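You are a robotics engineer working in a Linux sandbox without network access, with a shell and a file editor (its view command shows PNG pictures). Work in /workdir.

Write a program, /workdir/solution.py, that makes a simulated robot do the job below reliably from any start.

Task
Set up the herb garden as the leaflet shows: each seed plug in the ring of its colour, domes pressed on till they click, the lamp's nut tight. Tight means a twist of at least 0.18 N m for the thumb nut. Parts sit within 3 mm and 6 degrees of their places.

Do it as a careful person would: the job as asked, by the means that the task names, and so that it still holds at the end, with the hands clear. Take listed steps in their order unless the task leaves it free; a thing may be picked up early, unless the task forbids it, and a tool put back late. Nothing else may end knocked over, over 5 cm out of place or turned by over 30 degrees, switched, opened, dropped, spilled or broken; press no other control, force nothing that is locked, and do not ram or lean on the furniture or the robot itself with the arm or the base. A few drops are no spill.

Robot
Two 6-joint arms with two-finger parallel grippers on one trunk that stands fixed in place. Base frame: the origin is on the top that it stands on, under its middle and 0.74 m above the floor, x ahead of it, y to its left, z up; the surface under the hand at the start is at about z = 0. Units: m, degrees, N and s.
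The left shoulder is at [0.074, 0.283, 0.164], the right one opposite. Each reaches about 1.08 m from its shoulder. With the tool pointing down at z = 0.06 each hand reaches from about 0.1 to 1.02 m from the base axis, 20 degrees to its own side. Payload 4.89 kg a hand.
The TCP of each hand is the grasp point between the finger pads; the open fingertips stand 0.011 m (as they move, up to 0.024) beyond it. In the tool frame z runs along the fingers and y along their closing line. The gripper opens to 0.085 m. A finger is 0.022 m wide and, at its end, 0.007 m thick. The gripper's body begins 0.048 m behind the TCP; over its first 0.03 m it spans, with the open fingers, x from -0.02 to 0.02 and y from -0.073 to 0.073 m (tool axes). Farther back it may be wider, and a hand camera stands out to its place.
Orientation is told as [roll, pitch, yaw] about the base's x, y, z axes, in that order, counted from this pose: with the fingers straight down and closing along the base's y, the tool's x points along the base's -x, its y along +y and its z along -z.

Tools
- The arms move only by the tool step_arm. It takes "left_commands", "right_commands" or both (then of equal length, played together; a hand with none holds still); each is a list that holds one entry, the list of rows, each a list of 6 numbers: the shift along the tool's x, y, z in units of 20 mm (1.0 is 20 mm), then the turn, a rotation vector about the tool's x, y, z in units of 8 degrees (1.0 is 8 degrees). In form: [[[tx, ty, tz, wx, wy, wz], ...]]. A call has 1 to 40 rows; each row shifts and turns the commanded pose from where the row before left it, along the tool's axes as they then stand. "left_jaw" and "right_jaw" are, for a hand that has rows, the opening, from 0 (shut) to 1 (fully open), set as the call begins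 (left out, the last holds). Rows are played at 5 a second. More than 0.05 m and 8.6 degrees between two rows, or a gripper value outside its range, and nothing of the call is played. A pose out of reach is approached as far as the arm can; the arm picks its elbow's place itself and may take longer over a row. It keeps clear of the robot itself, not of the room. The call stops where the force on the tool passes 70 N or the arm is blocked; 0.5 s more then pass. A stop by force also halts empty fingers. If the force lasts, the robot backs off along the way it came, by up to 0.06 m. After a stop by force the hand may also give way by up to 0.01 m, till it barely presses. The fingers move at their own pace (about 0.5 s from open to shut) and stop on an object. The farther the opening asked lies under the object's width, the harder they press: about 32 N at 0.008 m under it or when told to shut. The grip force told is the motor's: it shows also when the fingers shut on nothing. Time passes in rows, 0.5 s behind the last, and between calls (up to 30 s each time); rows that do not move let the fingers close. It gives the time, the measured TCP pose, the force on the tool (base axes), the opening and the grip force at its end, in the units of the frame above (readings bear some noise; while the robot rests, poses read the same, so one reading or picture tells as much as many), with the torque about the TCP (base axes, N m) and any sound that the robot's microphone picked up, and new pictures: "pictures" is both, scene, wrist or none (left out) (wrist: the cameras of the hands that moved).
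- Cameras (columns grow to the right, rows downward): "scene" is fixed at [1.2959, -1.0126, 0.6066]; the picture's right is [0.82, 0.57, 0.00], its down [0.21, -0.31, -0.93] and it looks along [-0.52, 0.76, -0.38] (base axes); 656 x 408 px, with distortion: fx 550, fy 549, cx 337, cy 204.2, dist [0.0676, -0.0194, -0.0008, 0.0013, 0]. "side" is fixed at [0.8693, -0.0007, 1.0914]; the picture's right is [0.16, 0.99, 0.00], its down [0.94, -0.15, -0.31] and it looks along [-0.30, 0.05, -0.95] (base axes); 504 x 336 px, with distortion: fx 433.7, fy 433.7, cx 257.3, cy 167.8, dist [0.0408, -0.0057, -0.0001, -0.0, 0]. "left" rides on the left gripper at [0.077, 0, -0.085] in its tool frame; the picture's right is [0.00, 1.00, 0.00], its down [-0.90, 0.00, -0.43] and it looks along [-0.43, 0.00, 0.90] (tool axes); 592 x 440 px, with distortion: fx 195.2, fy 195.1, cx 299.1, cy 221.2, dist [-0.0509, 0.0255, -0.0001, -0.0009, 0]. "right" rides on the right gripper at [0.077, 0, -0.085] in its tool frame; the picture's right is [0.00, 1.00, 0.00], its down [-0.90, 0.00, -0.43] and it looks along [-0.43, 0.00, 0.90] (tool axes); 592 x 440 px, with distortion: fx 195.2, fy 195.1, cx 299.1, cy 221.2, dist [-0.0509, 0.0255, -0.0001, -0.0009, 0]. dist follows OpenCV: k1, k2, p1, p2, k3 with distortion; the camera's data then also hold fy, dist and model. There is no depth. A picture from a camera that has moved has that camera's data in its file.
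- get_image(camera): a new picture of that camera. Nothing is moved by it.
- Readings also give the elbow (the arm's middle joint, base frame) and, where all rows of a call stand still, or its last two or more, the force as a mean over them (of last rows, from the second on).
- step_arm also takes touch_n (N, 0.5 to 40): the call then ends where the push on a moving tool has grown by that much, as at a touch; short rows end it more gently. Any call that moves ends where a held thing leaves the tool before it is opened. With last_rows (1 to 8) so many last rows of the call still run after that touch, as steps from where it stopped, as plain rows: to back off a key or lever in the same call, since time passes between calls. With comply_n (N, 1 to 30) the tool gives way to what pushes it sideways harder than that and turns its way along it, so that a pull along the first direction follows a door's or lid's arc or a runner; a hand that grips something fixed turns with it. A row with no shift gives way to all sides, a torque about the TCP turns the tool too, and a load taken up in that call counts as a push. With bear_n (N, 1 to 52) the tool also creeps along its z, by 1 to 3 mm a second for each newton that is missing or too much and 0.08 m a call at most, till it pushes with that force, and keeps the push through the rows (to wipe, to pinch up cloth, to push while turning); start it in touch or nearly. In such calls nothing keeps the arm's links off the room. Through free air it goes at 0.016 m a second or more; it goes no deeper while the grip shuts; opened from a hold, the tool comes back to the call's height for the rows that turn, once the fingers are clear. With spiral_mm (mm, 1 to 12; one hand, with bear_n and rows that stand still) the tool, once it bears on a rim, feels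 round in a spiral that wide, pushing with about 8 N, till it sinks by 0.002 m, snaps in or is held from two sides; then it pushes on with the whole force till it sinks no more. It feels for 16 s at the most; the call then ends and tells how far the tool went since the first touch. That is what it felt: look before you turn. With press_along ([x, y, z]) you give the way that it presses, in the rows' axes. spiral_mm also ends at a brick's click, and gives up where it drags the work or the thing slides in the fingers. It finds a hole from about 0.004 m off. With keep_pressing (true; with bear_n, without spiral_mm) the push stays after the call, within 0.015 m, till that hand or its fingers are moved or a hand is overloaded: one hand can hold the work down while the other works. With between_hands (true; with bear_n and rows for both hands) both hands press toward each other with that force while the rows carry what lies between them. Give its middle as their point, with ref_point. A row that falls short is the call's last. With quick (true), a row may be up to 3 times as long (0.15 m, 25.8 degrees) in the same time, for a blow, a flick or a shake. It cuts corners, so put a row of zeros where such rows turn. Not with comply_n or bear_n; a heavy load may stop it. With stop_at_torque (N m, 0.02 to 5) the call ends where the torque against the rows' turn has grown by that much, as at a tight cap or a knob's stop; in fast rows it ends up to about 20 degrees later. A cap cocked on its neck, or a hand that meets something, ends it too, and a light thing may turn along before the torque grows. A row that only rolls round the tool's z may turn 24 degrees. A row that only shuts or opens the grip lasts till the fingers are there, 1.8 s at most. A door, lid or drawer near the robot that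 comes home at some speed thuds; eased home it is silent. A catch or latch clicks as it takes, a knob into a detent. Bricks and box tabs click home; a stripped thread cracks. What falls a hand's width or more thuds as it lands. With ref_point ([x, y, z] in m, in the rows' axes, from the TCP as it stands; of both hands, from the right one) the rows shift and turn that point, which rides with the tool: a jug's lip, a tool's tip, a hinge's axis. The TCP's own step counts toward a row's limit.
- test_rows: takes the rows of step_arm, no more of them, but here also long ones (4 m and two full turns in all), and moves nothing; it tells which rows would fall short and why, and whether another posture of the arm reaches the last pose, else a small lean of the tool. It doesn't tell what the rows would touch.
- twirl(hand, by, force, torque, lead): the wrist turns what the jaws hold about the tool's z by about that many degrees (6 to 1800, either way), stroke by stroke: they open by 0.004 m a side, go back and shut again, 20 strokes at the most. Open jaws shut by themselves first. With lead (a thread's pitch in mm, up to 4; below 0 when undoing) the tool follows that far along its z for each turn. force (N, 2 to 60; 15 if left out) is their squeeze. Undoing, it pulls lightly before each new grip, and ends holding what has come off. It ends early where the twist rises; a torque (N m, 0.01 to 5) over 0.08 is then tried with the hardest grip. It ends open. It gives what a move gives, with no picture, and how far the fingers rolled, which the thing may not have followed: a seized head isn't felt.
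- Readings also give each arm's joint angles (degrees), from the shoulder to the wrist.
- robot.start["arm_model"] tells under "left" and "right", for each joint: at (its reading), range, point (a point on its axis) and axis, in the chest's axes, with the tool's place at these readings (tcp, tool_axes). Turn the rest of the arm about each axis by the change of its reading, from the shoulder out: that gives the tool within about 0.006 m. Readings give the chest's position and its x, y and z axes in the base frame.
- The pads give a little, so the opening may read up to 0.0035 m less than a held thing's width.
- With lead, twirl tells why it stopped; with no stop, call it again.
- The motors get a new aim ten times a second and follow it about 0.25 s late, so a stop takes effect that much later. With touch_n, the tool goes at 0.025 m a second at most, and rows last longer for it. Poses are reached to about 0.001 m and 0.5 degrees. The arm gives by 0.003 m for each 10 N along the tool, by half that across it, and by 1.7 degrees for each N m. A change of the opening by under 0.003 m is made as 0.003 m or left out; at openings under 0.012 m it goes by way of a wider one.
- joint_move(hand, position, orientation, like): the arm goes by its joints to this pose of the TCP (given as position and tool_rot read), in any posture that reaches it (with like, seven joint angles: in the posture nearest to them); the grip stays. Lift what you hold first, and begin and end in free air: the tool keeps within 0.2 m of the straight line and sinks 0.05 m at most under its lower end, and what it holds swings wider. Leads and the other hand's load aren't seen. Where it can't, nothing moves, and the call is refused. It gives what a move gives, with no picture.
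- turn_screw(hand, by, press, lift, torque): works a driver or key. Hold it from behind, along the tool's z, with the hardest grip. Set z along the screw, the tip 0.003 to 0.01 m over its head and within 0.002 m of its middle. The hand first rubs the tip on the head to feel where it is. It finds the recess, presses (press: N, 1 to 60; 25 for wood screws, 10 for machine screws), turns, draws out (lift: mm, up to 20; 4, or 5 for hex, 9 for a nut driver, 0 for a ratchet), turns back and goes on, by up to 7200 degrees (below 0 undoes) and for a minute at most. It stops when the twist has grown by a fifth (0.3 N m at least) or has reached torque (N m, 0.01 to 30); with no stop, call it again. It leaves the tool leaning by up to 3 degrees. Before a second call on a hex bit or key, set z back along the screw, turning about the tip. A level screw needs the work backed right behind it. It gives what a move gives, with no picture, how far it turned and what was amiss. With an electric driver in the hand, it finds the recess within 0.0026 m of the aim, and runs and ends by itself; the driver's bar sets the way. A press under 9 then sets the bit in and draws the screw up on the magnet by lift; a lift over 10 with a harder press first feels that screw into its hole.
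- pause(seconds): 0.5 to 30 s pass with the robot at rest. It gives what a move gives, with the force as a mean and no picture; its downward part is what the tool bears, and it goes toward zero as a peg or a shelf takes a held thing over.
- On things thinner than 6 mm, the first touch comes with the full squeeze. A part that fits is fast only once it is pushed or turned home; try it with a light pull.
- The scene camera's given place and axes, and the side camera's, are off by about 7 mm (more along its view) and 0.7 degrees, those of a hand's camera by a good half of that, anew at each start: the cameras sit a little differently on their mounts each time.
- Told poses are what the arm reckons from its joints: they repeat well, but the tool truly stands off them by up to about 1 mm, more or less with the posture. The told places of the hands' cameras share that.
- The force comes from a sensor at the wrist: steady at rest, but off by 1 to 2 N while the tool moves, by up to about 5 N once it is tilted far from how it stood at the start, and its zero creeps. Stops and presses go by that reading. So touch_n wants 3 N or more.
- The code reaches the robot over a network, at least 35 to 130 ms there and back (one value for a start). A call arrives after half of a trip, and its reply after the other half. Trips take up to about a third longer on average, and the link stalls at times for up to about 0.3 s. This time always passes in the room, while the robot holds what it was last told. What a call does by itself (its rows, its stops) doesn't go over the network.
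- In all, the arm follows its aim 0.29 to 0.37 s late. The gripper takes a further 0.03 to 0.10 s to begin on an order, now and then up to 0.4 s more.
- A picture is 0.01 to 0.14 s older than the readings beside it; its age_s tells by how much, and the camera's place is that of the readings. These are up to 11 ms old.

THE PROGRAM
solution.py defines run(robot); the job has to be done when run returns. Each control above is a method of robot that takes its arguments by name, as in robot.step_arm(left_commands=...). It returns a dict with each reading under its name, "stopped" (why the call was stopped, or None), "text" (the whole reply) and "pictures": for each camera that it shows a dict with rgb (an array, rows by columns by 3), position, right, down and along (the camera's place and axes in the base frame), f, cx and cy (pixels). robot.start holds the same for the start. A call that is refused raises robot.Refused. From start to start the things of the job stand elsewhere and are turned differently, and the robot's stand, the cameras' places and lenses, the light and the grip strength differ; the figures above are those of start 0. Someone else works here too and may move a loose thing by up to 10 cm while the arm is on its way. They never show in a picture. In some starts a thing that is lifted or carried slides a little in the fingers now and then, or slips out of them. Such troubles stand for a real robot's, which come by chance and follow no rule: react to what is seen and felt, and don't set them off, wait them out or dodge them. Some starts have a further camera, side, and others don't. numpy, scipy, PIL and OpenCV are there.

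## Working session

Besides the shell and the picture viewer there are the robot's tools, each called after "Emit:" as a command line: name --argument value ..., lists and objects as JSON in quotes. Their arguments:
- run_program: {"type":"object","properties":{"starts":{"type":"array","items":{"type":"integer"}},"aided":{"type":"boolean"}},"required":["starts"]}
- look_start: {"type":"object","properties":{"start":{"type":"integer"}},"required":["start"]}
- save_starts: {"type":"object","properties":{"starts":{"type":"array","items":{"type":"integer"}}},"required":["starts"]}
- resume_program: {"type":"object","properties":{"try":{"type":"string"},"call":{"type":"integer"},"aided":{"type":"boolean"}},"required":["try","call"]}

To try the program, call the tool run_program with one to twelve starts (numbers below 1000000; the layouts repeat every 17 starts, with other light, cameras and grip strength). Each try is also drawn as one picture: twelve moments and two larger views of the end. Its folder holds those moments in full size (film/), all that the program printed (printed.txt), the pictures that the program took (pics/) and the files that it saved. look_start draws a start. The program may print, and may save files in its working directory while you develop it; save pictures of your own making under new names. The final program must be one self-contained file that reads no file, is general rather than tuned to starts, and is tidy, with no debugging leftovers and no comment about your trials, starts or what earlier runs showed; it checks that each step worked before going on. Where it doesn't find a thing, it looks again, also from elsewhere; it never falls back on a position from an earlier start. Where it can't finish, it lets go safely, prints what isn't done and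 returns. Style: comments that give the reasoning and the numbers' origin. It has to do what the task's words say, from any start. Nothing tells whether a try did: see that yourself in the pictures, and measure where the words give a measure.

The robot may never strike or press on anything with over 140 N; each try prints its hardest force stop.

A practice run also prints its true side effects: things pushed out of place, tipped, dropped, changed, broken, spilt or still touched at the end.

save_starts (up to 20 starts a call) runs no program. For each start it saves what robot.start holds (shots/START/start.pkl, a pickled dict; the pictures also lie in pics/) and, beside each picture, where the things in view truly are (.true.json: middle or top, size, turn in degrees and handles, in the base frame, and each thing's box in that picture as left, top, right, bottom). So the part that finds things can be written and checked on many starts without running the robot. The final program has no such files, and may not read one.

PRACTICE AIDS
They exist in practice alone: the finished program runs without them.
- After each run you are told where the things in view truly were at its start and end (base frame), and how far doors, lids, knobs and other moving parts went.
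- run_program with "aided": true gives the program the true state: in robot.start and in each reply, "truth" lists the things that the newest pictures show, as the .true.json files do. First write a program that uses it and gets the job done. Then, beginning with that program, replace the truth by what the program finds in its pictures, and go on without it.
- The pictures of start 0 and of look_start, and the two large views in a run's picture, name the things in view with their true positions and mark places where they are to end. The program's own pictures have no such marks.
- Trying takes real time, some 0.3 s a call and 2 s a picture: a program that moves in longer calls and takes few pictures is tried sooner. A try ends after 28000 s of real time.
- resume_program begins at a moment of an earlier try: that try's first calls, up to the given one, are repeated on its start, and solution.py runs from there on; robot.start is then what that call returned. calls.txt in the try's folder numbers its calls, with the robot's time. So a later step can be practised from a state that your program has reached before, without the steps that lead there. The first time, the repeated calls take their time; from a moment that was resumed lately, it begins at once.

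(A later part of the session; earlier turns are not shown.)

```bash
cd /workdir; cat src/1_shapes.py
```

```text
"""Set up the herb garden as its leaflet shows.

The leaflet's order is: deck on the tank, baskets in the rings, plugs in the
baskets, domes on the baskets, post in its socket, lamp on the post, thumb nut.

Every part is a small model made of convex pieces. The hand cameras find a part
by its colour and measure it by fitting the model's outline to the edges in the
picture. The fits of the kit leave about half a millimetre, much less than the
cameras are off on their mounts, so each camera is first calibrated on the tank.

Lengths are in metres and angles in degrees, but for the kit's own measures,
which are in millimetres. A pose is a 4 x 4 matrix in the robot's base frame.
"""

import collections
import functools
import itertools
from dataclasses import dataclass, replace

import cv2
import numpy as np
from scipy.spatial import ConvexHull
from scipy.spatial.distance import cdist
from scipy.spatial.transform import Rotation

MM = 0.001
X, Y, Z = np.eye(3)


# ---------------------------------------------------------------- geometry

def unit(vectors):
    return vectors / (np.linalg.norm(vectors, axis=-1, keepdims=True) + 1e-12)


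def frame(place=(0, 0, 0), axes=np.eye(3)):
    pose = np.eye(4)
    pose[:3, :3], pose[:3, 3] = axes, place
    return pose


def turn(axis, degrees):
    return frame(axes=cv2.Rodrigues(axis * np.radians(degrees))[0])


def shifted(pose, shift):
    return frame(shift) @ pose


def carry(pose, points):
    """Points given in a frame, as they lie in the frame that the pose is told in."""
    return points @ pose[:3, :3].T + pose[:3, 3]


def relative(base, pose):
    return np.linalg.solve(base, pose)


def turn_of(pose):
    """The pose's turn as a rotation vector in degrees."""
    return Rotation.from_matrix(pose[:3, :3]).as_rotvec(degrees=True)


def twist(amounts, pivot, axes=np.eye(3)):
    """The motion by three shifts along the axes and three turns (rad) about them at the pivot."""
    spin = cv2.Rodrigues(axes @ amounts[3:])[0]
    return frame(pivot + axes @ amounts[:3] - spin @ pivot, spin)


def angle(a, b):
    return np.degrees(np.arccos(np.clip(unit(a) @ unit(b), -1, 1)))


def heading(pose):
    return np.degrees(np.arctan2(pose[1, 0], pose[0, 0]))


def upright(pose, height):
    return frame((*pose[:2, 3], height)) @ turn(Z, heading(pose))


# ------------------------------------------------------------------ models

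def lathe(*profile, x=0.0, y=0.0):
    """Corners of a round body, from (radius, height) pairs in millimetres."""
    around = np.linspace(0, 2 * np.pi, 32, endpoint=False)
    # A polygon of 32 sides lies 0.3 % inside its circle on average.
    ring = 1.003 * np.c_[np.cos(around), np.sin(around), 0 * around]
    return MM * np.vstack([r * ring + (x, y, z) for r, z in profile])


def block(xs, ys, zs, corner=0.0):
    """Corners of a box given in millimetres, its upright edges rounded by `corner`."""
    rim = [(x - np.sign(np.cos(a)) * corner + corner * np.cos(a),
            y - np.sign(np.sin(a)) * corner + corner * np.sin(a))
           for a in np.radians(np.arange(9, 360, 18))
           for x, y in [(xs[int(np.cos(a) > 0)], ys[int(np.sin(a) > 0)])]]
    return MM * np.unique([(x, y, z) for x, y in rim for z in zs], axis=0)


class Solid:
    """A convex body. Its outline shows where `colour` ends (None: any edge may be it)."""

    facing = None
    side = 1

    def __init__(self, points, colour=None, drawn=True):
        self.points, self.colour, self.drawn = points, colour, drawn
        self.planes = np.unique(ConvexHull(points).equations.round(6), axis=0)
        self.middle = (points.min(0) + points.max(0)) / 2
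        self.radius = np.linalg.norm(points - self.middle, axis=1).max()


class Face:
    """A flat convex patch on a part. With side -1 it is a hole in `colour`."""

    drawn = True

    def __init__(self, points, colour=None, facing=Z, side=1):
        self.points, self.colour, self.facing, self.side = points, colour, facing, side


def white_box(xs, ys, zs, ways=(Z,)):
    """White plastic shows its colour only on the face that is up, so each face stands alone."""
    points = block(xs, ys, zs)
    faces = [Face(points[np.isclose(points @ way, (points @ way).max())], "white", way)
             for way in ways]
    return [Solid(points, "white", drawn=False), *faces]


@dataclass(eq=False)
class Kind:
    """What a part looks like, how it can lie and how it is handled (millimetres, degrees)."""

    name: str
    colour: str
    pieces: list
    rests: tuple = ((X, 0),)        # the turns from upright in which it can lie
    spins: tuple = (0,)             # turns about its z that leave it the same
    grip: tuple = (0, 0, 0)         # the middle of the band that the pads take
    closings: tuple = ()            # (way, width) in which the pads may close on it
    reach: float = 0.0              # how far the fingertips go beyond the grip
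    leans: tuple = (0,)             # of the tool on it when it stands; above 0 the camera is up
    entry: float = 0.0              # height over its seat at which it can first touch
    play: float = 0.0               # it is home if it stops no higher than this over its seat
    wobble: float = 0.3             # how far it can lean in its seat
    squeeze: float = 85.0           # the jaws are told to close so far under its width
    socket: "Kind" = None           # the tight hole that it goes into, if it has one
    slides: bool = False            # whether it goes the last of its way by its own weight

    def __post_init__(self):
        self.solids = [piece for piece in self.pieces if isinstance(piece, Solid)]
        self.centres = np.array([solid.middle for solid in self.solids])
        self.radii = np.array([solid.radius for solid in self.solids])
        self.points = np.vstack([solid.points for solid in self.solids])
        self.middle = (self.points.min(0) + self.points.max(0)) / 2
        self.radius = np.linalg.norm(self.points - self.middle, axis=1).max()
        self.round = self.spins is ANY_SPIN


ANY_SPIN = tuple(range(0, 360, 15))
# To stand up what lies on its side, the tool shares the quarter turn between picking and setting.
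ASLANT = (-30, -42, -54)
RING_PITCH, RING_Y = 80, 6
RINGS = {"green": -RING_PITCH, "purple": 0, "orange": RING_PITCH}
SOCKET_Y = 66.3


def all_round(width):
    return tuple((turn(Z, spin)[:3, 0], width) for spin in ANY_SPIN)


# All measures are the kit's own. A part's origin is at its foot; x runs along
# the row of rings, and y points to the back, where the post's socket is.
SOCKET = Kind("socket", "shade", [
    Solid(block((-15, 15), (55, 77.5), (0, 74)), "tank", drawn=False),
    Face(block((-11.4, 11.4), (SOCKET_Y - 7.4, SOCKET_Y + 7.4), (73.7,)), "shade"),
])

# Its foot is lost in its own shadow, so only the rims are drawn.
TANK = Kind("tank", "tank", [
    Solid(block((-130, 130), (-55, 55), (0, 75), 15.5), "tank", drawn=False),
    Face(block((-130, 130), (-55, 55), (75,), 15.5), "tank"),
    Face(block((-125.9, 125.9), (-50.9, 50.9), (75,), 11.4)),
    Face(block((-15, 15), (55, 77.5), (74,)), "tank"),
    *SOCKET.pieces,
], wobble=0)

# The pads can take the deck only by its middle ring: the plate is wider than the jaws open.
DECK = Kind("deck", "white", [
    Solid(block((-125, 125), (-50, 50), (0, 7), 8), drawn=False),
    Solid(block((-130, 130), (-55, 55), (7, 11), 12), "white", drawn=False),
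    Face(block((-130, 130), (-55, 55), (11,), 12), "white"),
    *[piece for colour, x in RINGS.items() for piece in (
        Solid(lathe((27, 11), (27, 21), x=x, y=RING_Y), colour),
        Face(lathe((21.5, 21), x=x, y=RING_Y), colour, side=-1))],
], grip=(0, RING_Y, 17), closings=all_round(54), reach=5.2, leans=(0, 12, 22), entry=7, play=2.5)

# The fingertips reach 5 mm below the flange, so it is let go over its seat.
# Its cone guides it the rest of the way.
BASKET = Kind("basket", "dark", [
    Solid(lathe((15, 0), (20.5, 45)), "dark"),
    Solid(lathe((25.8, 45), (25.8, 54)), "dark"),
    Solid(lathe((21, 54), (21, 60)), "dark"),
], rests=((X, 0), (X, 77), (X, 180)), spins=ANY_SPIN, grip=(0, 0, 49.5), closings=all_round(52),
    reach=9.5, leans=(0, 15, 28, 40), entry=45, play=16, slides=True)

# Plants are spoilt by a hard grip: 5 mm under the width gives 18 N instead of 32.
PLUGS = {colour: Kind(f"{colour} plug", colour, [
    Solid(lathe((11.5, 0), (13, 11))),
    Solid(lathe((13.5, 11), (17.6, 46), (17.6, 70)), colour),
    Face(lathe((9, 70)), colour, side=-1),
], rests=((X, 0), (X, 83), (X, 180)), spins=ANY_SPIN, grip=(0, 0, 63), closings=all_round(35.2),
    reach=7, leans=(0, 15, 28), entry=55, play=13, squeeze=5, slides=True) for colour in RINGS}

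DOME = Kind("dome", "clear", [
    Solid(lathe((23.2, 0), (23.8, 30), (21.5, 33.2), (8, 35.7)), "clear"),
], rests=((X, 0), (X, 90), (X, 125), (X, 180)), spins=ANY_SPIN, grip=(0, 0, 20),
    closings=all_round(48), reach=8.5, leans=(0, 15, 28, 40), entry=20, play=6.5)

# It lies flat and has to stand. Taken aslant, its upper end passes beside the palm.
# After a fall, either end may lie on the garden, which tilts it by about 25 degrees.
POST = Kind("post", "white", [
    *white_box((-10.8, 10.8), (-6.9, 6.9), (0, 205), (X, Y, Z, -X, -Y, -Z)),
    Solid(lathe((2.7, 205), (2.7, 227)), "metal"),
], rests=tuple((axis, tilt) for tilt in (90, 65, 115) for axis in (X, Y)), spins=(0, 180),
    grip=(0, 0, 141), closings=((X, 22), (-X, 22), (Y, 14), (-Y, 14)), reach=13, leans=ASLANT,
    entry=50, play=4, wobble=1, socket=SOCKET)

# Its origin is under the hole for the post's stud. It droops till the nut is tight.
LAMP = Kind("lamp", "white", [
    *white_box((-109.5, 109.5), (-77.2, -42.2), (12, 26.8)),
    *white_box((-15.5, 15.5), (-42.2, 15.2), (16, 23.8)),
    Solid(block((-15.5, 15.5), (-11.4, 11.4), (0, 16)), drawn=False),
    Face(lathe((3.4, 23.8)), "white", side=-1),
], grip=(0, -28.2, 20), closings=((X, 30.8), (-X, 30.8)), reach=11, leans=(0, 15),
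    entry=38, play=3, wobble=4)

# Started on the stud it stands 6 mm over its seat, which is six turns of the thread.
NUT = Kind("nut", "dark", [
    Solid(lathe((8, 0), (8, 4)), drawn=False),
    Solid(lathe((14.6, 4), (14.6, 16)), "dark"),
], rests=((X, 0), (X, 90)), spins=ANY_SPIN, grip=(0, 0, 10), closings=all_round(29),
    reach=6, entry=14, play=9)

# An A3 sheet leaning back by 30 degrees, on a plate with two gussets. Its origin is
# under its lower edge. The points lie close, since the arms' room is measured to them.
SHEET = MM * np.array([(x, 148.5 * up, 7 + 257 * up) for x in np.linspace(-210, 210, 22)
                       for up in np.linspace(0, 1, 12)])
STAND = MM * np.array([(x, 183 - 63 * up, 213 * up) for x in (-127, 127)
                       for up in np.linspace(0, 1, 12)])
LEAFLET = Kind("leaflet", "paper", [
    Solid(np.vstack([SHEET, STAND, block((-210, 210), (0, 193), (0,))]), "paper", drawn=False),
    Face(SHEET[[0, 11, -12, -1]], "paper", unit(np.array([0, -257, 148.5]))),
])

# The leaflet's steps. For each part: its name and kind, what takes it, and its seat on that.
STEPS = [
    [("deck", DECK, "tank", (0, 0, 68))],
    [(f"{colour} basket", BASKET, "deck", (x, RING_Y, -24)) for colour, x in RINGS.items()],
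    [(f"{colour} plug", PLUGS[colour], f"{colour} basket", (0, 0, 4)) for colour in RINGS],
    [(f"{colour} dome", DOME, f"{colour} basket", (0, 0, 54)) for colour in RINGS],
    [("post", POST, "tank", (0, SOCKET_Y, 25))],
    [("lamp", LAMP, "post", (0, 0, 189))],
    # The drooping lamp pulls its hole forward of the stud by their play.
    [("thumb nut", NUT, "lamp", (0, 0.7, 24))],
]

# How many there are of each kind. Large things come first, so that once found
# they can be left out of the search for small ones of like colour.
KIT = {DECK: 1, LAMP: 1, POST: 1, BASKET: 3, **dict.fromkeys(PLUGS.values(), 1), NUT: 1, DOME: 3}


@dataclass(eq=False)
class Thing:
    kind: Kind
    pose: np.ndarray
    sure: float = 1.0   # how well the pictures bore it out when it was found
    missed: int = 0     # how often the fingers have failed to get it where it lies

    @property
    def middle(self):
        return carry(self.pose, self.kind.middle)

    @property
    def points(self):
        return carry(self.pose, self.kind.points)

    @property
    def foot(self):
        return self.points[:, 2].min()

    @property
    def top(self):
        return self.points[:, 2].max()

    @property
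    def tilt(self):
        return angle(self.pose[:3, 2], Z)

    def solids(self):
        return [(solid, self.pose) for solid in self.kind.solids]


def gap(first, second, far=0.03):
    """How far apart two things are at least, up to `far`; below 0 they may overlap.

    Two convex bodies are as far apart as their shadows on any line: tried are
    their faces' normals and the lines across the axes of both.
    """
    there = relative(first.pose, second.pose)
    ours, theirs = first.kind.solids, second.kind.solids
    apart = cdist(first.kind.centres, carry(there, second.kind.centres))
    close = np.argwhere(apart - first.kind.radii[:, None] - second.kind.radii < far)
    for i, j in close:
        across = np.cross(np.eye(3)[:, None], there[:3, :3].T).reshape(-1, 3)
        across = unit(across[np.linalg.norm(across, axis=1) > 0.01])
        lines = np.vstack([ours[i].planes[:, :3], -theirs[j].planes[:, :3] @ there[:3, :3].T,
                           across, -across]).T
        far = min(far, ((carry(there, theirs[j].points) @ lines).min(0)
                        - (ours[i].points @ lines).max(0)).max())
    return far


def fingertip(opening):
    """How far the tips stand beyond the TCP: they swing on 57.5 mm links, from 11 mm when open."""
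    return np.sqrt(0.0575 ** 2 - (opening / 2 - 0.0055) ** 2) - 0.033


def hand(tool, opening):
    return Thing(gripper(round(opening / MM)), tool)


@functools.cache
def gripper(millimetres):
    """The hand at this opening, in the tool's frame: palm, body, camera, pads and knuckles."""
    half, tip = millimetres / 2, fingertip(millimetres * MM) / MM
    pieces = [Solid(block((-22, 22), (-38, 38), (-100, -54))),
              Solid(lathe((40, -100), (40, -200))),
              Solid(block((-56, -25), (-22, 22), (-120, -84))),
              Solid(block((64, 106), (-16, 16), (-120, -80)))]
    pad = [(11, half, tip), (11, half + 7, tip), (11, half, tip - 38), (11, half + 11, tip - 38)]
    knuckle = [(19.5, half + 2, tip - 44), (19.5, half + 14, tip - 38), (19.5, half + 31, tip - 52),
               (19.5, 62, -94), (19.5, 5, -88)]
    for outline, side in itertools.product((pad, knuckle), (1, -1)):
        pieces.append(Solid(MM * np.array([(s * x, side * y, z) for x, y, z in outline
                                           for s in (1, -1)])))
    return Kind("hand", None, pieces)
```

```bash
cd /workdir; cat src/2_vision.py; cat dev/tail.py
```

```text
# ------------------------------------------------------------------ vision

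def ramp(values, start, end):
    return np.clip((values - start) / (end - start), 0, 1)


def colour_maps(rgb):
    """How much each pixel looks like each of the kit's colours, from 0 to 1.

    The table's wood fills much of every picture, so it serves as the white
    balance and the light meter. After that white plastic is neutral, and hue is
    told by u = log(green / red) and v = log(blue / green): wood (-0.16, -0.27),
    tank (0.25, -0.2), green (0.4, -0.75), purple (-0.3, 0.45), dome on wood (0.03, -0.13).
    """
    pixels = cv2.GaussianBlur(rgb.astype(np.float32), (0, 0), 0.7) + 4
    # Red is the first to run out of range in glare. On wood and orange alike u is 0.6 v.
    r, g, b = cv2.split(pixels)
    pixels[..., 0] += ramp(r, 240, 255) * (g * (g / b) ** 0.6 - r).clip(0)
    r, g, b = pixels[::3, ::3].reshape(-1, 3).T
    wood = (abs(np.log(g / r) + 0.17) < 0.12) & (abs(np.log(b / g) + 0.28) < 0.11) & (g > 70)
    usual = np.array([1.17, 1.0, 0.76])
    level = np.median(np.c_[r, g, b][wood], axis=0) if wood.mean() > 0.02 else 170 * usual
    r, g, b = cv2.split(pixels * (usual / level).astype(np.float32))
    u, v = np.log(g / r), np.log(b / g)
    green = ramp(u - v, 0.5, 0.85) * ramp(u, 0.0, 0.15)
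    tank = ramp(u, 0.04, 0.15) * (1 - ramp(u - v, 0.7, 1.0))
    top, low = np.maximum(np.maximum(r, g), b), np.minimum(np.minimum(r, g), b)
    plain = ramp(u - v, 0.35, 0.2) * ramp(v - u, 0.3, 0.15) * ramp(g, 0.5, 0.8)
    return {
        "green": green,
        "tank": tank,
        "purple": ramp(v - u, 0.1, 0.45),
        # Wood grows redder in the shade; orange is redder still at any brightness.
        "orange": ramp(0.44 * g - u - v, 0.98, 1.2) * ramp(u, -0.15, -0.25) * ramp(g, 0.25, 0.35),
        "white": ramp(v, -0.17, -0.06) * plain,
        "paper": ramp(v, -0.24, -0.16) * ramp(u, -0.14, -0.08) * plain,
        # Shadow on wood keeps the wood's hue; black plastic is neutral.
        "dark": ramp(top + 1.5 * (top - low), 0.95, 0.7) * (1 - tank * ramp(g, 0.15, 0.3))
        * np.maximum(ramp(v, -0.32, -0.2), ramp(g, 0.22, 0.15)),
        "shade": ramp(g, 0.55, 0.15),
        "metal": ramp(v, -0.26, -0.15) * ramp(u, 0.15, 0.05),
        "clear": ramp(u, -0.12, -0.02) * ramp(u, 0.25, 0.15) * ramp(g, 0.4, 0.7),
    }


def sample(image, pixels):
    pixels = pixels.astype(np.float32)
    return cv2.remap(image, pixels[..., 0], pixels[..., 1], cv2.INTER_LINEAR)


class Camera:
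    """How a hand camera sits on its tool: as told at the start, and as calibrated."""

    def __init__(self, picture, tool):
        axes = Rotation.from_matrix(np.c_[picture["right"], picture["down"], picture["along"]])
        self.told = self.mount = relative(tool, frame(picture["position"], axes.as_matrix()))


class View:
    """One picture of a hand camera, with the hand and its load as they stood in it."""

    def __init__(self, picture, camera, tool, opening, load=None):
        self.picture, self.camera, self.f = picture, camera, picture["f"]
        self.hand, self.load = hand(tool, opening), load and replace(load)
        self.size = np.array(picture["rgb"].shape[1::-1])
        self.lab = cv2.cvtColor(picture["rgb"].astype(np.float32) / 255, cv2.COLOR_RGB2Lab)
        self.maps = colour_maps(picture["rgb"])

    @property
    def pose(self):
        return self.hand.pose @ self.camera.mount

    @property
    def eye(self):
        return self.pose[:3, 3]

    def project(self, points):
        """Pixels of these points by OpenCV's lens model; far off for points out of sight."""
        picture, local = self.picture, (points - self.eye) @ self.pose[:3, :3]
        x, y = (local[..., i] / np.maximum(local[..., 2], 1e-4) for i in (0, 1))
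        k1, k2, p1, p2, k3 = picture.get("dist", np.zeros(5))
        r2 = np.minimum(x * x + y * y, 4.5)     # the model holds only as far as the corners
        radial = 1 + r2 * (k1 + r2 * (k2 + r2 * k3))
        tilt = 2 * (p1 * y + p2 * x).clip(-0.05, 0.05)
        column = self.f * (x * (radial + tilt) + p2 * r2) + picture["cx"]
        row = picture.get("fy", self.f) * (y * (radial + tilt) + p1 * r2) + picture["cy"]
        return np.stack([column, row], axis=-1).clip(-1e4, 1e4)

    def shows(self, points, border=5):
        pixels = self.project(points)
        return ((pixels > border) & (pixels < self.size - border)).all(-1)

    def first_hit(self, points, solids, margin=0.0):
        """Along the rays through these points: the distance to the nearest solid and its colour."""
        eye = self.eye
        rays = unit(points - eye)
        nearest, colours = np.full(len(rays), np.inf), np.full(len(rays), None)
        for solid, pose in solids:
            middle = carry(pose, solid.middle) - eye
            near = np.flatnonzero(middle @ middle - (rays @ middle).clip(0) ** 2
                                  < (solid.radius + 2 * margin) ** 2)
            normals = solid.planes[:, :3] @ pose[:3, :3].T
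            outside = normals @ (eye - pose[:3, 3]) + solid.planes[:, 3] - margin
            if not len(near) or outside.max() < 0:      # the camera's own housing hides nothing
                continue
            slope = rays[near] @ normals.T
            cross = -outside / np.where(abs(slope) < 1e-9, 1e-9, slope)
            enter = np.where(slope < -1e-9, cross, 0).max(1)
            leave = np.where(slope < -1e-9, np.inf, cross).min(1)
            hit = (enter < leave) & (enter < nearest[near])
            nearest[near[hit]], colours[near[hit]] = enter[hit], solid.colour
        return nearest, colours


def silhouette(points, eye, step):
    """Points `step` radians apart round a convex body's outline, and the way out at each."""
    along = unit(points.mean(0) - eye)
    across = unit(np.cross(along, np.eye(3)[np.argmin(abs(along))]))
    depth = (points - eye) @ along
    if depth.min() < 0.005:
        return np.empty((0, 3)), np.empty((0, 3))
    flat = (points - eye) @ np.c_[across, np.cross(along, across)] / depth[:, None]
    order = cv2.convexHull(flat.astype(np.float32) * 1000, returnPoints=False).ravel()
    corners = points[np.r_[order, order[0]]]
    way = np.r_[0, np.cumsum(np.linalg.norm(np.diff(unit(corners - eye), axis=0), axis=1))]
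    count = max(12, int(way[-1] / step))
    at = np.interp((np.arange(count) + 0.5) * way[-1] / count, way, np.arange(len(way)))
    side = np.minimum(at.astype(int), len(order) - 1)
    edges = corners[side + 1] - corners[side]
    outline = corners[side] + (at - side)[:, None] * edges
    out = unit(np.cross(edges, outline - eye))
    return outline, out * np.sign(((outline - points.mean(0)) * out).sum(1))[:, None]


def contours(things, view, step):
    """For each piece that shows: it, its outline, the way out of its colour, and that colour."""
    eye = view.eye
    for thing in things:
        for piece in thing.kind.pieces:
            if not piece.drawn:
                continue
            points, colour = carry(thing.pose, piece.points), piece.colour
            if piece.facing is not None:
                facing = thing.pose[:3, :3] @ piece.facing
                if facing @ unit(eye - points.mean(0)) < 0.12:
                    continue
                if colour == "white" and facing[2] < 0.6:   # a side takes the table's tint
                    colour = None
            outline, out = silhouette(points, eye, step)
            if len(outline):
                yield (piece, thing.pose), outline, out * piece.side, colour


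def clear_contours(things, view, others, reach=2):
    """The parts of the outlines that nothing hides and that stand against another colour.

    A held part comes close to its seat, so its edges are kept beyond the search's reach (pixels).
    """
    solids = [s for thing in (*things, *others) if thing.kind is not DOME for s in thing.solids()]
    held = view.load.solids() if view.load and view.load.kind not in (DOME, things[0].kind) else []
    for (piece, pose), points, out, colour in contours(things, view, 2.5 / view.f):
        distance = np.linalg.norm(points - view.eye, axis=1)
        aside = out * (2 * distance / view.f)[:, None]
        rest = [(s, at) for s, at in solids if not (s is piece and at is pose)]
        inner, _ = view.first_hit(points - aside, rest)
        outer, behind = view.first_hit(points + aside, rest)
        fingers, _ = view.first_hit(points, view.hand.solids(), margin=1.5 * MM)
        load, _ = view.first_hit(points, held, margin=reach * distance.mean() / view.f)
        # Rays two pixels aside meet the part's own faces a little nearer than the edge is.
        keep = np.minimum(inner, outer) > 0.975 * distance
        keep &= (np.minimum(fingers, load) > distance) & view.shows(points)
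        if colour is not None and piece.side > 0:
            keep &= behind != colour
        if keep.any():
            yield points[keep], out[keep], colour


def find_edges(view, points, out, colour, reach):
    """How many pixels farther out the edge lies at each point, and how much it is to be believed.

    1 is an edge where the colour ends, 0.5 a clear one whose colour is lost to glare or shade.
    """
    size = (np.linalg.norm(points - view.eye, axis=1) / view.f)[:, None]
    start = view.project(points)
    across = view.project(points + size * out) - start
    along = view.project(points + size * np.cross(out, unit(points - view.eye))) - start
    steps = np.arange(-reach - 2, reach + 2.01, 1 / 3)
    lines = start[:, None] + steps[:, None] * across[:, None]
    profile = sum(sample(view.lab, lines + k * along[:, None]) for k in (-1, 0, 1)) / 3
    # Colour steps are taken over 4/3 pixel, the colour on either side 2 pixels off.
    change = np.linalg.norm(profile[:, 8:-4] - profile[:, 4:-8], axis=2)
    steps = steps[6:-6]
    fitting = np.ones_like(change)
    if colour is not None:
        like = sample(view.maps[colour], lines)
        fitting = (like[:, :-12] - 0.75 * like[:, 12:]).clip(0.01)
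    peaks = np.zeros(change.shape, bool)
    peaks[:, 1:-1] = (change[:, 1:-1] >= change[:, :-2]) & (change[:, 1:-1] > change[:, 2:])
    worth = peaks * np.sqrt(change) * fitting * np.exp(-0.5 * (steps / reach) ** 2)
    best = np.arange(len(points)), worth.argmax(1)
    beside = abs(steps - steps[best[1], None]) < 1.4
    weight = (change - 0.6 * change[best][:, None]).clip(0) * beside
    # Grain makes steps of up to about 3 units of Lab.
    belief = np.where(fitting[best] > 0.15, change[best] > 3, 0.5 * (change[best] > 6))
    return (weight * steps).sum(1) / (weight.sum(1) + 1e-9), belief * peaks[best]


def motion_rows(points, pull, pivot, axes):
    """Pixels that each edge point moves for each of the six amounts of twist()."""
    return np.c_[pull @ axes, np.cross(points - pivot, pull) @ axes]


def observe(things, view, others, reach):
    """Edge points, their pixels per metre outward, their offsets, and the belief in each."""
    rows = [(np.empty((0, 3)), np.empty((0, 3)), np.empty(0), np.empty(0))]
    for points, out, colour in clear_contours(things, view, others, reach):
        pull = out * (view.f / np.linalg.norm(points - view.eye, axis=1))[:, None]
        rows.append((points, pull, *find_edges(view, points, out, colour, reach)))
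    return [np.concatenate(column) for column in zip(*rows)]


def agreement(things, view, others):
    """The share of the outline that the picture bears out to a pixel; 0 if little of it shows.

    Pieces, and the sides of a piece, count by the root of their length, since it
    is the small ones (stud, socket, a bar's ends) that tell what and where a thing
    is. An edge of no known colour says less than one with a colour.
    """
    borne_out = total = 0
    for points, out, colour in clear_contours(things, view, others):
        offsets, belief = find_edges(view, points, out, colour, 2)
        weight = np.sqrt(len(points)) * (1 if colour else 0.3)
        alike = (out @ out.T > 0.9).sum(1)
        hits = belief * ramp(abs(offsets), 1.5, 0.9)
        borne_out += weight * np.average(hits, weights=alike ** -0.5)
        total += weight
    return borne_out / max(total, 4)


def spread(shift, lift, tilt, spin):
    """How far a pose may be off: sideways and up in millimetres, tilt and spin in degrees."""
    return np.r_[MM * np.array([shift, shift, lift]), np.radians([tilt, tilt, spin])] + 1e-7


def fit(things, views, others, doubt, reaches=(6, 4, 2, 2), about=None, camera=None):
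    """Move the things as one body till their outlines lie on the edges in all the views.

    `doubt` is how far off their pose may be, along and about the axes of the
    frame `about` (the base's axes at their middle if left out). With `camera`,
    its mount is solved as well. Returns the agreement in the view where it is worst.
    """
    about = frame(things[0].middle) if about is None else about
    pivot, axes = about[:3, 3], about[:3, :3]
    # Mounts are off by some 5 mm and 0.5 degrees. Blur and bevels make a thing
    # look up to a pixel fatter or thinner, which must not be taken for nearer or farther.
    mount = spread(0, 0, 0, 0) if camera is None else spread(6, 6, 0.6, 0.6)
    doubt = np.r_[doubt, mount, np.full(len(views), 0.6)]
    total = np.zeros(len(doubt))
    for reach in reaches:
        rows, offsets = [], []
        for view, fatter in zip(views, np.eye(len(views))):
            points, pull, offset, belief = observe(things, view, others, reach)
            found = belief == 1
            rows.append(np.c_[motion_rows(points, pull, pivot, axes),
                              -motion_rows(points, pull, view.eye, view.pose[:3, :3]),
                              np.tile(fatter, (len(points), 1))][found] * doubt)
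            offsets.append(offset[found])
        rows, offsets, step = np.vstack(rows), np.concatenate(offsets), np.zeros(len(doubt))
        # Neighbouring points err alike, so each counts as good to a pixel only.
        for scale in (reach, reach / 2, reach / 4, reach / 5):
            weighted = rows.T / (1 + ((offsets - rows @ step) / scale) ** 2)
            step = np.linalg.solve(weighted @ rows + np.eye(len(doubt)), weighted @ offsets - total)
        total[:12] += step[:12]
        motion = twist((step * doubt)[:6], pivot, axes)
        pivot = carry(motion, pivot)
        for thing in things:
            thing.pose = motion @ thing.pose
        if camera is not None:
            camera.mount = camera.mount @ twist((step * doubt)[6:12], np.zeros(3))
    return min(agreement(things, view, others) for view in views)


def fit_propped(thing, views, others):
    """Fit a long part that has fallen, and may lie at any height and slope on other things."""
    return fit([thing], views, others, spread(15, 15, 10, 3), (8, 6, 4, 2, 2),
               about=frame(thing.middle, thing.pose[:3, :3]))


def in_plain_sight(thing, view, others):
    """Whether the view shows enough of the thing, from steeply enough, to judge it by."""
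    points = thing.points
    solids = [s for other in (view.hand, *others) if other.kind is not DOME for s in other.solids()]
    free = view.first_hit(points, solids)[0] > np.linalg.norm(points - view.eye, axis=1) - 3 * MM
    inside = view.shows(points)
    return inside.mean() > 0.8 and (inside & free).mean() > 0.55 and angle(
        view.eye - thing.middle, Z) < 52


class Plan:
    """A picture laid flat on a level plane, where a thing that slides keeps its looks."""

    CELL = 2.5 * MM
    HALF = 0.55

    def __init__(self, view, height, others):
        self.view, self.height, self.others, self.maps = view, height, others, {}
        self.corner = view.eye[:2] - self.HALF
        steps = np.arange(0, 2 * self.HALF, self.CELL)
        x, y = np.meshgrid(self.corner[0] + steps, self.corner[1] + steps)
        self.points = np.dstack([x, y, np.full_like(x, height)])
        self.pixels = view.project(self.points)

    def map(self, colour):
        """That colour's map, less the hand and the known things that have the same colour."""
        if colour not in self.maps:
            alike = ("white", "paper", "clear") if colour in ("white", "clear") else (colour,)
            solids = self.view.hand.solids() + [s for thing in self.others for s in thing.solids()
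                                                if s[0].colour in alike]
            coarse = self.points[1::3, 1::3]
            depth, _ = self.view.first_hit(coarse.reshape(-1, 3), solids, margin=4 * MM)
            free = np.isinf(depth).reshape(coarse.shape[:2]).astype(np.float32)
            self.maps[colour] = (sample(self.view.maps[colour], self.pixels)
                                 * cv2.resize(free, self.points.shape[:2]))
        return self.maps[colour]

    def cells(self, points):
        """The cells in which these points show, and how much the plane magnifies them."""
        eye = self.view.eye
        scale = (eye[2] - self.height) / np.maximum(eye[2] - points[:, 2:], 0.02)
        return (eye[:2] + (points[:, :2] - eye[:2]) * scale - self.corner) / self.CELL, scale

    def blobs(self, kind, count):
        """Places where there is a patch of this kind's colour and about its size."""
        patch, size = self.map(kind.colour), kind.radius / self.CELL
        shrunk = cv2.resize(patch, None, fx=0.5, fy=0.5, interpolation=cv2.INTER_AREA)
        # The surround counts so much that the edge of a wide area, such as the floor, scores 0.
        standing_out = (cv2.GaussianBlur(shrunk, (0, 0), size / 10)
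                        - 1.7 * cv2.GaussianBlur(shrunk, (0, 0), size / 2))
        places = self.points[::2, ::2]
        standing_out *= within_reach(places)
        for _ in range(count):
            row, column = np.unravel_index(standing_out.argmax(), standing_out.shape)
            if standing_out[row, column] < 0.06:
                return
            yield places[row, column, :2]
            cv2.circle(standing_out, (int(column), int(row)), int(size / 2) + 1, 0, -1)

    def rays_to_rings(self, colour):
        """Rays to the middles of the patches that may be the deck's ring, which is 54 mm wide."""
        patches = cv2.connectedComponentsWithStats((self.map(colour) > 0.4).astype(np.uint8))[2]
        middles = [self.corner + self.CELL * (patch[:2] + (patch[2:4] - 1) / 2)
                   for patch in patches if 0.03 < self.CELL * patch[2:4].max() < 0.09]
        return [unit(np.r_[middle, self.height] - self.view.eye) for middle in middles]

    def match(self, guesses, radius):
        """Slide each guess (a list of things) by up to `radius` till its colours stand out most.

        Returns (contrast, shift) for each.
        """
        band = np.clip(guesses[0][0].kind.radius / 14, 3.5 * MM, 9 * MM)
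        steps = np.arange(-radius, radius + 1e-6, max(0.8 * band, radius / 14))
        shifts = np.array([(x, y) for x in steps for y in steps if np.hypot(x, y) < 1.1 * radius])
        blur, soft, results = 0.6 * band / self.CELL, {}, []
        for things in guesses:
            total, count = np.zeros(len(shifts)), 8
            step = 1.5 * band / np.linalg.norm(things[0].middle - self.view.eye)
            for _, points, out, colour in contours(things, self.view, step):
                if colour is None:
                    continue
                if colour not in soft:
                    soft[colour] = cv2.GaussianBlur(self.map(colour), (0, 0), blur)
                for sign in (1, -1):
                    cells, scale = self.cells(points - sign * band * out)
                    total += sign * sample(soft[colour],
                                           cells + shifts[:, None] * scale / self.CELL).sum(1)
                count += len(points)
            results.append((total.max() / count, np.r_[shifts[total.argmax()], 0]))
        return results


def within_reach(places):
    """The part of the table before the robot that the hands can work on from above."""
    return (places[..., 0] > 0.1) & (places[..., 0] < 0.85) & (abs(places[..., 1]) < 0.7)


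def ways_to_lie(kind, rests, place, floor):
    """The kind at this place in these rests, in steps of turn that move its ends by 2 cm."""
    step = np.clip(np.degrees(0.02 / kind.radius), 8, 30)
    for axis, tilt in rests:
        spins = [0] if kind.round and tilt % 180 == 0 else np.arange(0, 360, step)
        for spin in spins:
            thing = Thing(kind, turn(Z, spin) @ turn(axis, tilt))
            thing.pose[:3, 3] = *(place - thing.middle[:2]), floor - thing.foot
            yield thing


def search_fallen_deck(view, others):
    """Poses of a deck that lies anyhow, rings up, the surest first.

    Three rays to rings that are evenly spaced on a line fix that line. Only
    the roll about it has to be tried out.
    """
    plan, found = Plan(view, 0.05, others), []
    for first, middle, last in itertools.product(*map(plan.rays_to_rings, RINGS)):
        near, far = np.linalg.lstsq(np.c_[first, last], 2 * middle, rcond=None)[0]
        row = far * last - near * first
        place = view.eye + middle * 2 * RING_PITCH * MM / np.linalg.norm(row)
        if angle(near * first + far * last, middle) < 2 and -0.02 < place[2] < 0.13:
            level = unit(np.cross(Z, row))
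            line_of_rings = frame(place, np.c_[unit(row), level, np.cross(unit(row), level)])
            for roll in range(-60, 61, 15):
                deck = Thing(DECK, line_of_rings @ turn(X, roll) @ frame(-MM * np.array(DECK.grip)))
                found.append((fit_propped(deck, [view], others), deck))
    return [deck for sure, deck in sorted(found, key=lambda pair: -pair[0])[:3] if sure > 0.6]


def search(kind, view, others, floor, fallen=False):
    """Poses in which this kind fits the view when it lies at about that height, the surest first.

    A thing that has fallen may lie in any of its rests, and may turn up in
    several, as from afar it looks much the same either way up.
    """
    if fallen and kind is DECK and (decks := search_fallen_deck(view, others)):
        return decks
    rests = kind.rests if fallen else kind.rests[:1]
    plan = Plan(view, next(ways_to_lie(kind, rests, np.zeros(2), floor)).middle[2], others)
    found = []
    for place in plan.blobs(kind, 4 if kind.radius > 0.1 else 8):
        guesses = list(ways_to_lie(kind, rests, place, floor))
        matches = plan.match([[thing] for thing in guesses], max(0.7 * kind.radius, 0.02))
        ranked = sorted(zip(matches, guesses), key=lambda pair: -pair[0][0])
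        tried = []
        for (contrast, shift), thing in ranked:
            if contrast < max(0.2, 0.65 * ranked[0][0][0]) or len(tried) == 5:
                break
            # The next step of turn leads to the same fit; other ways round deserve their own.
            axes = (2,) if kind.round else (0, 2)
            if any(all(angle(thing.pose[:3, i], pose[:3, i]) < 50 for i in axes) for pose in tried):
                continue
            tried.append(thing.pose)
            thing.pose = shifted(thing.pose, shift)
            sure = fit([thing], [view], others, spread(20, 4, 1, 15), reaches=(8, 6, 4, 2, 2))
            if fallen and kind is POST:
                sure = fit_propped(thing, [view], others)
            if sure > 0.6 and within_reach(thing.middle) and view.shows(thing.points).mean() > 0.6:
                found.append((sure + 0.3 * contrast, thing))
    return [thing for _, thing in sorted(found, key=lambda pair: -pair[0])]


# ---- development only: record the replies
import pickle as _pickle, traceback as _traceback, time as _time
_run = run


class _Recorder:
    def __init__(self, robot):
        self._robot, self.start, self.Refused, self.log = robot, robot.start, robot.Refused, []

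    def __getattr__(self, name):
        def call(**arguments):
            cpu = _time.process_time()
            try:
                reply = getattr(self._robot, name)(**arguments)
            except self.Refused as refusal:
                self.log.append((name, arguments, {"refused": str(refusal)}, cpu))
                raise
            kept = dict(reply)
            kept["pictures"] = {c: {k: v for k, v in p.items() if k != "rgb"}
                                for c, p in (reply.get("pictures") or {}).items()}
            self.log.append((name, arguments, kept, cpu))
            extra = [l for l in reply["text"].split("\n") if l.startswith("heard") or "leant" in l]
            if extra and extra != ["heard: snap"]:
                print("   #", len(self.log), extra)
            return reply
        return call


_FITS, _fit, _look = [], fit, Arm.look


def fit(things, views, others, doubt, *a, **k):
    import sys
    who, T = sys._getframe(1).f_code.co_name, lambda ts: [(t.kind.name, t.pose) for t in ts]
    before = T(things)
    sure = _fit(things, views, others, doubt, *a, **k)
    if who != "search":
        _FITS.append(dict(who=who, n=len(_recorder.log), before=before, after=T(things), others=T(others), doubt=doubt, a=a,
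                          sure=sure, views=[(v.n, v.hand.pose, v.opening_, v.camera.mount) for v in views]))
    return sure


def _tagged(self):
    view = _look(self)
    view.n, view.opening_ = len(_recorder.log), self.opening
    return view


Arm.look = _tagged
_print = print


def print(*words):
    _print("[%d]" % len(_recorder.log), *words) if not str(words[0]).startswith("Done") else _DONE.append(len(_recorder.log))


_DONE = []


def run(robot):
    global _recorder
    recorder = _recorder = _Recorder(robot)
    began = _time.time()
    try:
        _run(recorder)
    except Exception:
        print(_traceback.format_exc())
    finally:
        print("calls", len(recorder.log), "cpu %.0f wall %.0f" % (_time.process_time(), _time.time() - began))
        print("steps ended at", _DONE)
        _pickle.dump(_FITS, open("fits.pkl", "wb"))
        _pickle.dump((dict(robot.start), recorder.log), open("record.pkl", "wb"))
```

```bash
cd /workdir; diff tmp/src_025/5_task.py src/5_task.py | head -150; diff tmp/src_025/3_arm.py src/3_arm.py; cat dev/dry.py | head -120; cat dev/ed.py; ls runs | tail -30
```

```text
42a43
>         self.clearing = None        # where the deck lay, the first part to be lifted
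139c140
<             arm.follow(line(arm.aim, goal @ LEAFLET_HOLD, pace=0.004))
---
>             arm.lower(0.025)
221a223,224
>                     if kind in self.fallen & {DECK, POST}:
>                         fit_propped(thing, latest, others)
228c231,233
<                 rivals = [other for other in self.others() if gap(thing, other) < -4 * MM]
---
>                 # The tank, though, is hollow.
>                 rivals = [other for other in self.others() if gap(thing, other) < -4 * MM
>                           and (kind, other.kind) != (DECK, TANK)]
342a348,351
>         # How a dropped post slopes and rolls is hard to see, and the socket forgives only 2 degrees.
>         if kind is POST and kind in self.taken_from and not self.on_bare_tray(part):
>             if self.set_aside(part, seat):
>                 return self.pick(kind, seat)
343a353,354
>         if abs(grasp.arm.opening - grasp.width) > 3.5 * MM:
>             raise Mishap(f"the {kind.name} sits askew in the fingers")
345a357,361
>     def on_bare_tray(self, part):
>         """Whether it lies where the deck lay: only there is the tray known to be bare and flat."""
>         footprint = carry(relative(self.clearing, part.pose), part.kind.points)[:, :2]
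>         return (abs(footprint) < DECK.points.max(0)[:2] + 0.01).all()
> 
357,364c373,376
<         """Put a part that lies badly where the deck lay, turned so that it can be taken well."""
<         kind, clearing = part.kind, self.taken_from.get(DECK)
<         if clearing is None:
<             return
<         rooms = [self.room(arm, part) for arm in (self.right, self.left)]
<         for along in (0.03, -0.06, 0.09):
<             place = carry(clearing, along * X)[:2]
<             # Only under the deck is the tray known to be bare and flat.
---
>         """Lay a part on the bare tray, turned so that it can be taken well; tell if it was done."""
>         kind, rooms = part.kind, [self.room(arm, part) for arm in (self.right, self.left)]
>         for along in (0.03, -0.06, 0.09, 0) if "deck" in self.built else ():
>             place = carry(self.clearing, along * X)[:2]
366,367c378
<                     if (abs(carry(relative(clearing, way.pose), kind.points)[:, :2])
<                         < DECK.points.max(0)[:2] + 0.01).all()
---
>                     if self.on_bare_tray(way)
378c389,390
<                     return
---
>                     return True
>         return False
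418c430
<         if arm.empty or abs(arm.opening - grasp.width) > 4 * MM:
---
>         if arm.empty:
425a438,439
>         if self.clearing is None:
>             self.clearing = part.pose
493c507,513
<             arm.rise(over(6)[2, 3] - arm.aim[2, 3])
---
>             if not arm.draw_out(over(6)[2, 3] - arm.aim[2, 3]):
>                 # Pulling harder would lift the garden. Once it is let go, it straightens.
>                 arm.let_go(arm.opening + SPARE)
>                 if kind.socket:
>                     self.touch_top(arm, part)
>                     arm.press(25)
>                 return seat @ turn(Z, spin)
175,176c175,179
<     def rise(self, height):
<         self.follow(line(self.aim, shifted(self.aim, height * Z), pace=0.02))
---
>     def draw_out(self, height):
>         """Lift the load out of its seat; False if it is wedged. The garden weighs some 12 N."""
>         self.play(line(self.aim, shifted(self.aim, height * Z), pace=0.005), touch_n=7)
>         self.wait()
>         return self.force[2] - self.unloaded > -4
"""kinematic dry run with ideal vision: dry.py seeds"""
from p1 import *
import traceback,collections
def dry(seed,verbose=False):
    s=seed%17; rng=np.random.default_rng(seed)
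    robot=types.SimpleNamespace(start=pickle.load(open(f'../shots/{s}/start.pkl','rb')),Refused=KeyError)
    W=world(s); leaf=W[-1]; tank=[t for t in W if t.kind is TANK][0]; parts=[t for t in W[:-1] if t is not tank]
    moved=None
    if seed>=17:
        for _ in range(200):
            t=tank if rng.random()<.5 else parts[rng.integers(len(parts))]
            a=rng.uniform(0,6.28); d=rng.uniform(.03,.1)*np.array([np.cos(a),np.sin(a),0]); n=Thing(t.kind,shifted(t.pose,d))
            if all(gap(n,o,.05)>(.04 if t is tank else .012) for o in W if o is not t): t.pose=n.pose; moved=(t.kind.name,d.round(2)[:2].tolist()); break
    notes=[]; g=Gardener(robot); rows=[0]; true_leaf=[leaf]
    def play(self,poses,opening=None,**o):
        if opening is not None: self.asked=opening; self.opening=max(opening,getattr(self,'w',0))
        for a,b in itertools.pairwise([self.aim,*poses]):
            st=relative(a,b)
            if np.linalg.norm(st[:3,3])>.05 or np.linalg.norm(turn_of(st))>8.6: notes.append('long row')
        for p in poses[::2]:
            if self.solve(p) is None: notes.append('unreachable'); break
        rows[0]+=len(poses); self.tool=self.aim=poses[-1]; self.stopped=None
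        if self.load: self.load.pose=self.tool@self.grasp
    import itertools
    S.Arm.play=play; S.Arm.look=lambda self: types.SimpleNamespace(load=self.load,tool=self.tool)
    def sink(self,lowest,force):
        self.play([shifted(self.aim,Z*(lowest+(.005 if self.load else .01)-self.aim[2,3])*k/10) for k in range(1,11)]); return True
    S.Arm.sink=sink
    def press(self,f): self.clicked=True
    S.Arm.press=press
    lg=S.Arm.__dict__.get('_lg') or S.Arm.let_go; S.Arm._lg=lg
    def let_go(self,o): self.w=0; lg(self,o)
    S.Arm.let_go=let_go
    S.fit=lambda *a,**k:1.; S.agreement=lambda things,*a: -np.abs(things[0].points-tank.points).max()
    def search(kind,view,*a):
        return [replace(t) for t in [true_leaf[0],tank] if t.kind is kind]
    S.search=search
    g.forget_moved=lambda v:[]; g.measure_load=lambda *a:None; g.follow_garden=lambda v:True; g.twirl=lambda *a:True
    seen=collections.Counter()
    def take_stock(views):
        for t in parts:
            if np.linalg.norm(t.middle[:2]-views[-1].tool[:2,3]-(-.03,0))<.25:
                seen[t]+=1
                if seen[t]==2: g.loose.append(t)
    g.take_stock=take_stock
    def measure(part,views):
        for a in (g.left,g.right): a.w=0
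        g._part=part; return 1
    g.measure=measure
    wait=S.Arm.__dict__.get('_w') or S.Arm.wait; S.Arm._w=wait
    def wait2(self,rows=2,**o):
        f=sys._getframe(1)
        if f.f_code.co_name=='take': self.w=f.f_locals['grasp'].width
        if f.f_code.co_name=='carry_leaflet': self.w=.003
        if f.f_code.co_name=='touch_top': self.w=0
        wait(self,rows,**o)
    S.Arm.wait=wait2
    cl=g.carry_leaflet
    def carry_leaflet(goal): cl(goal); true_leaf[0]=Thing(LEAFLET,goal)
    g.carry_leaflet=carry_leaflet
    S.print=lambda m: notes.append(m) if not m.startswith('Done') else None
    G=S.Gardener; S.Gardener=lambda r:g; t0=time.time()
    try: S.run(robot)
    except Exception: notes.append(traceback.format_exc())
    S.Gardener=G
    print(seed,moved,'rows',rows[0],'%.0fs'%(time.time()-t0),'LEAF' if g.leaflet_home is not None else '',dict(collections.Counter(notes)),flush=True)
if __name__=='__main__':
    for seed in eval(sys.argv[1]): dry(seed)
def sub(p,old,new):
    s=open(p).read(); assert s.count(old)==1,(p,old[:60],s.count(old)); open(p,'w').write(s.replace(old,new))
def between(p,a,b,new):
    s=open(p).read(); assert s.count(a)==1,(a,s.count(a)); i=s.index(a); j=s.index(b,i) if b else len(s); open(p,'w').write(s[:i]+new+s[j:])
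SH,V,A,P,T=['/workdir/src/%s.py'%n for n in('1_shapes','2_vision','3_arm','4_plan','5_task')]
022_start1011
022_start1012
022_start1013
022_start1014
022_start1015
022_start24
023_start1013
023_start1014
023_start1015
023_start1016
023_start1017
023_start1018
023_start1019
023_start1020
024_start1014
024_start1016
024_start1021
024_start1022
024_start1023
024_start1024
024_start1025
024_start1026
025_start1016
025_start1024
025_start1027
025_start1028
025_start1029
025_start1030
025_start1031
025_start1032
```

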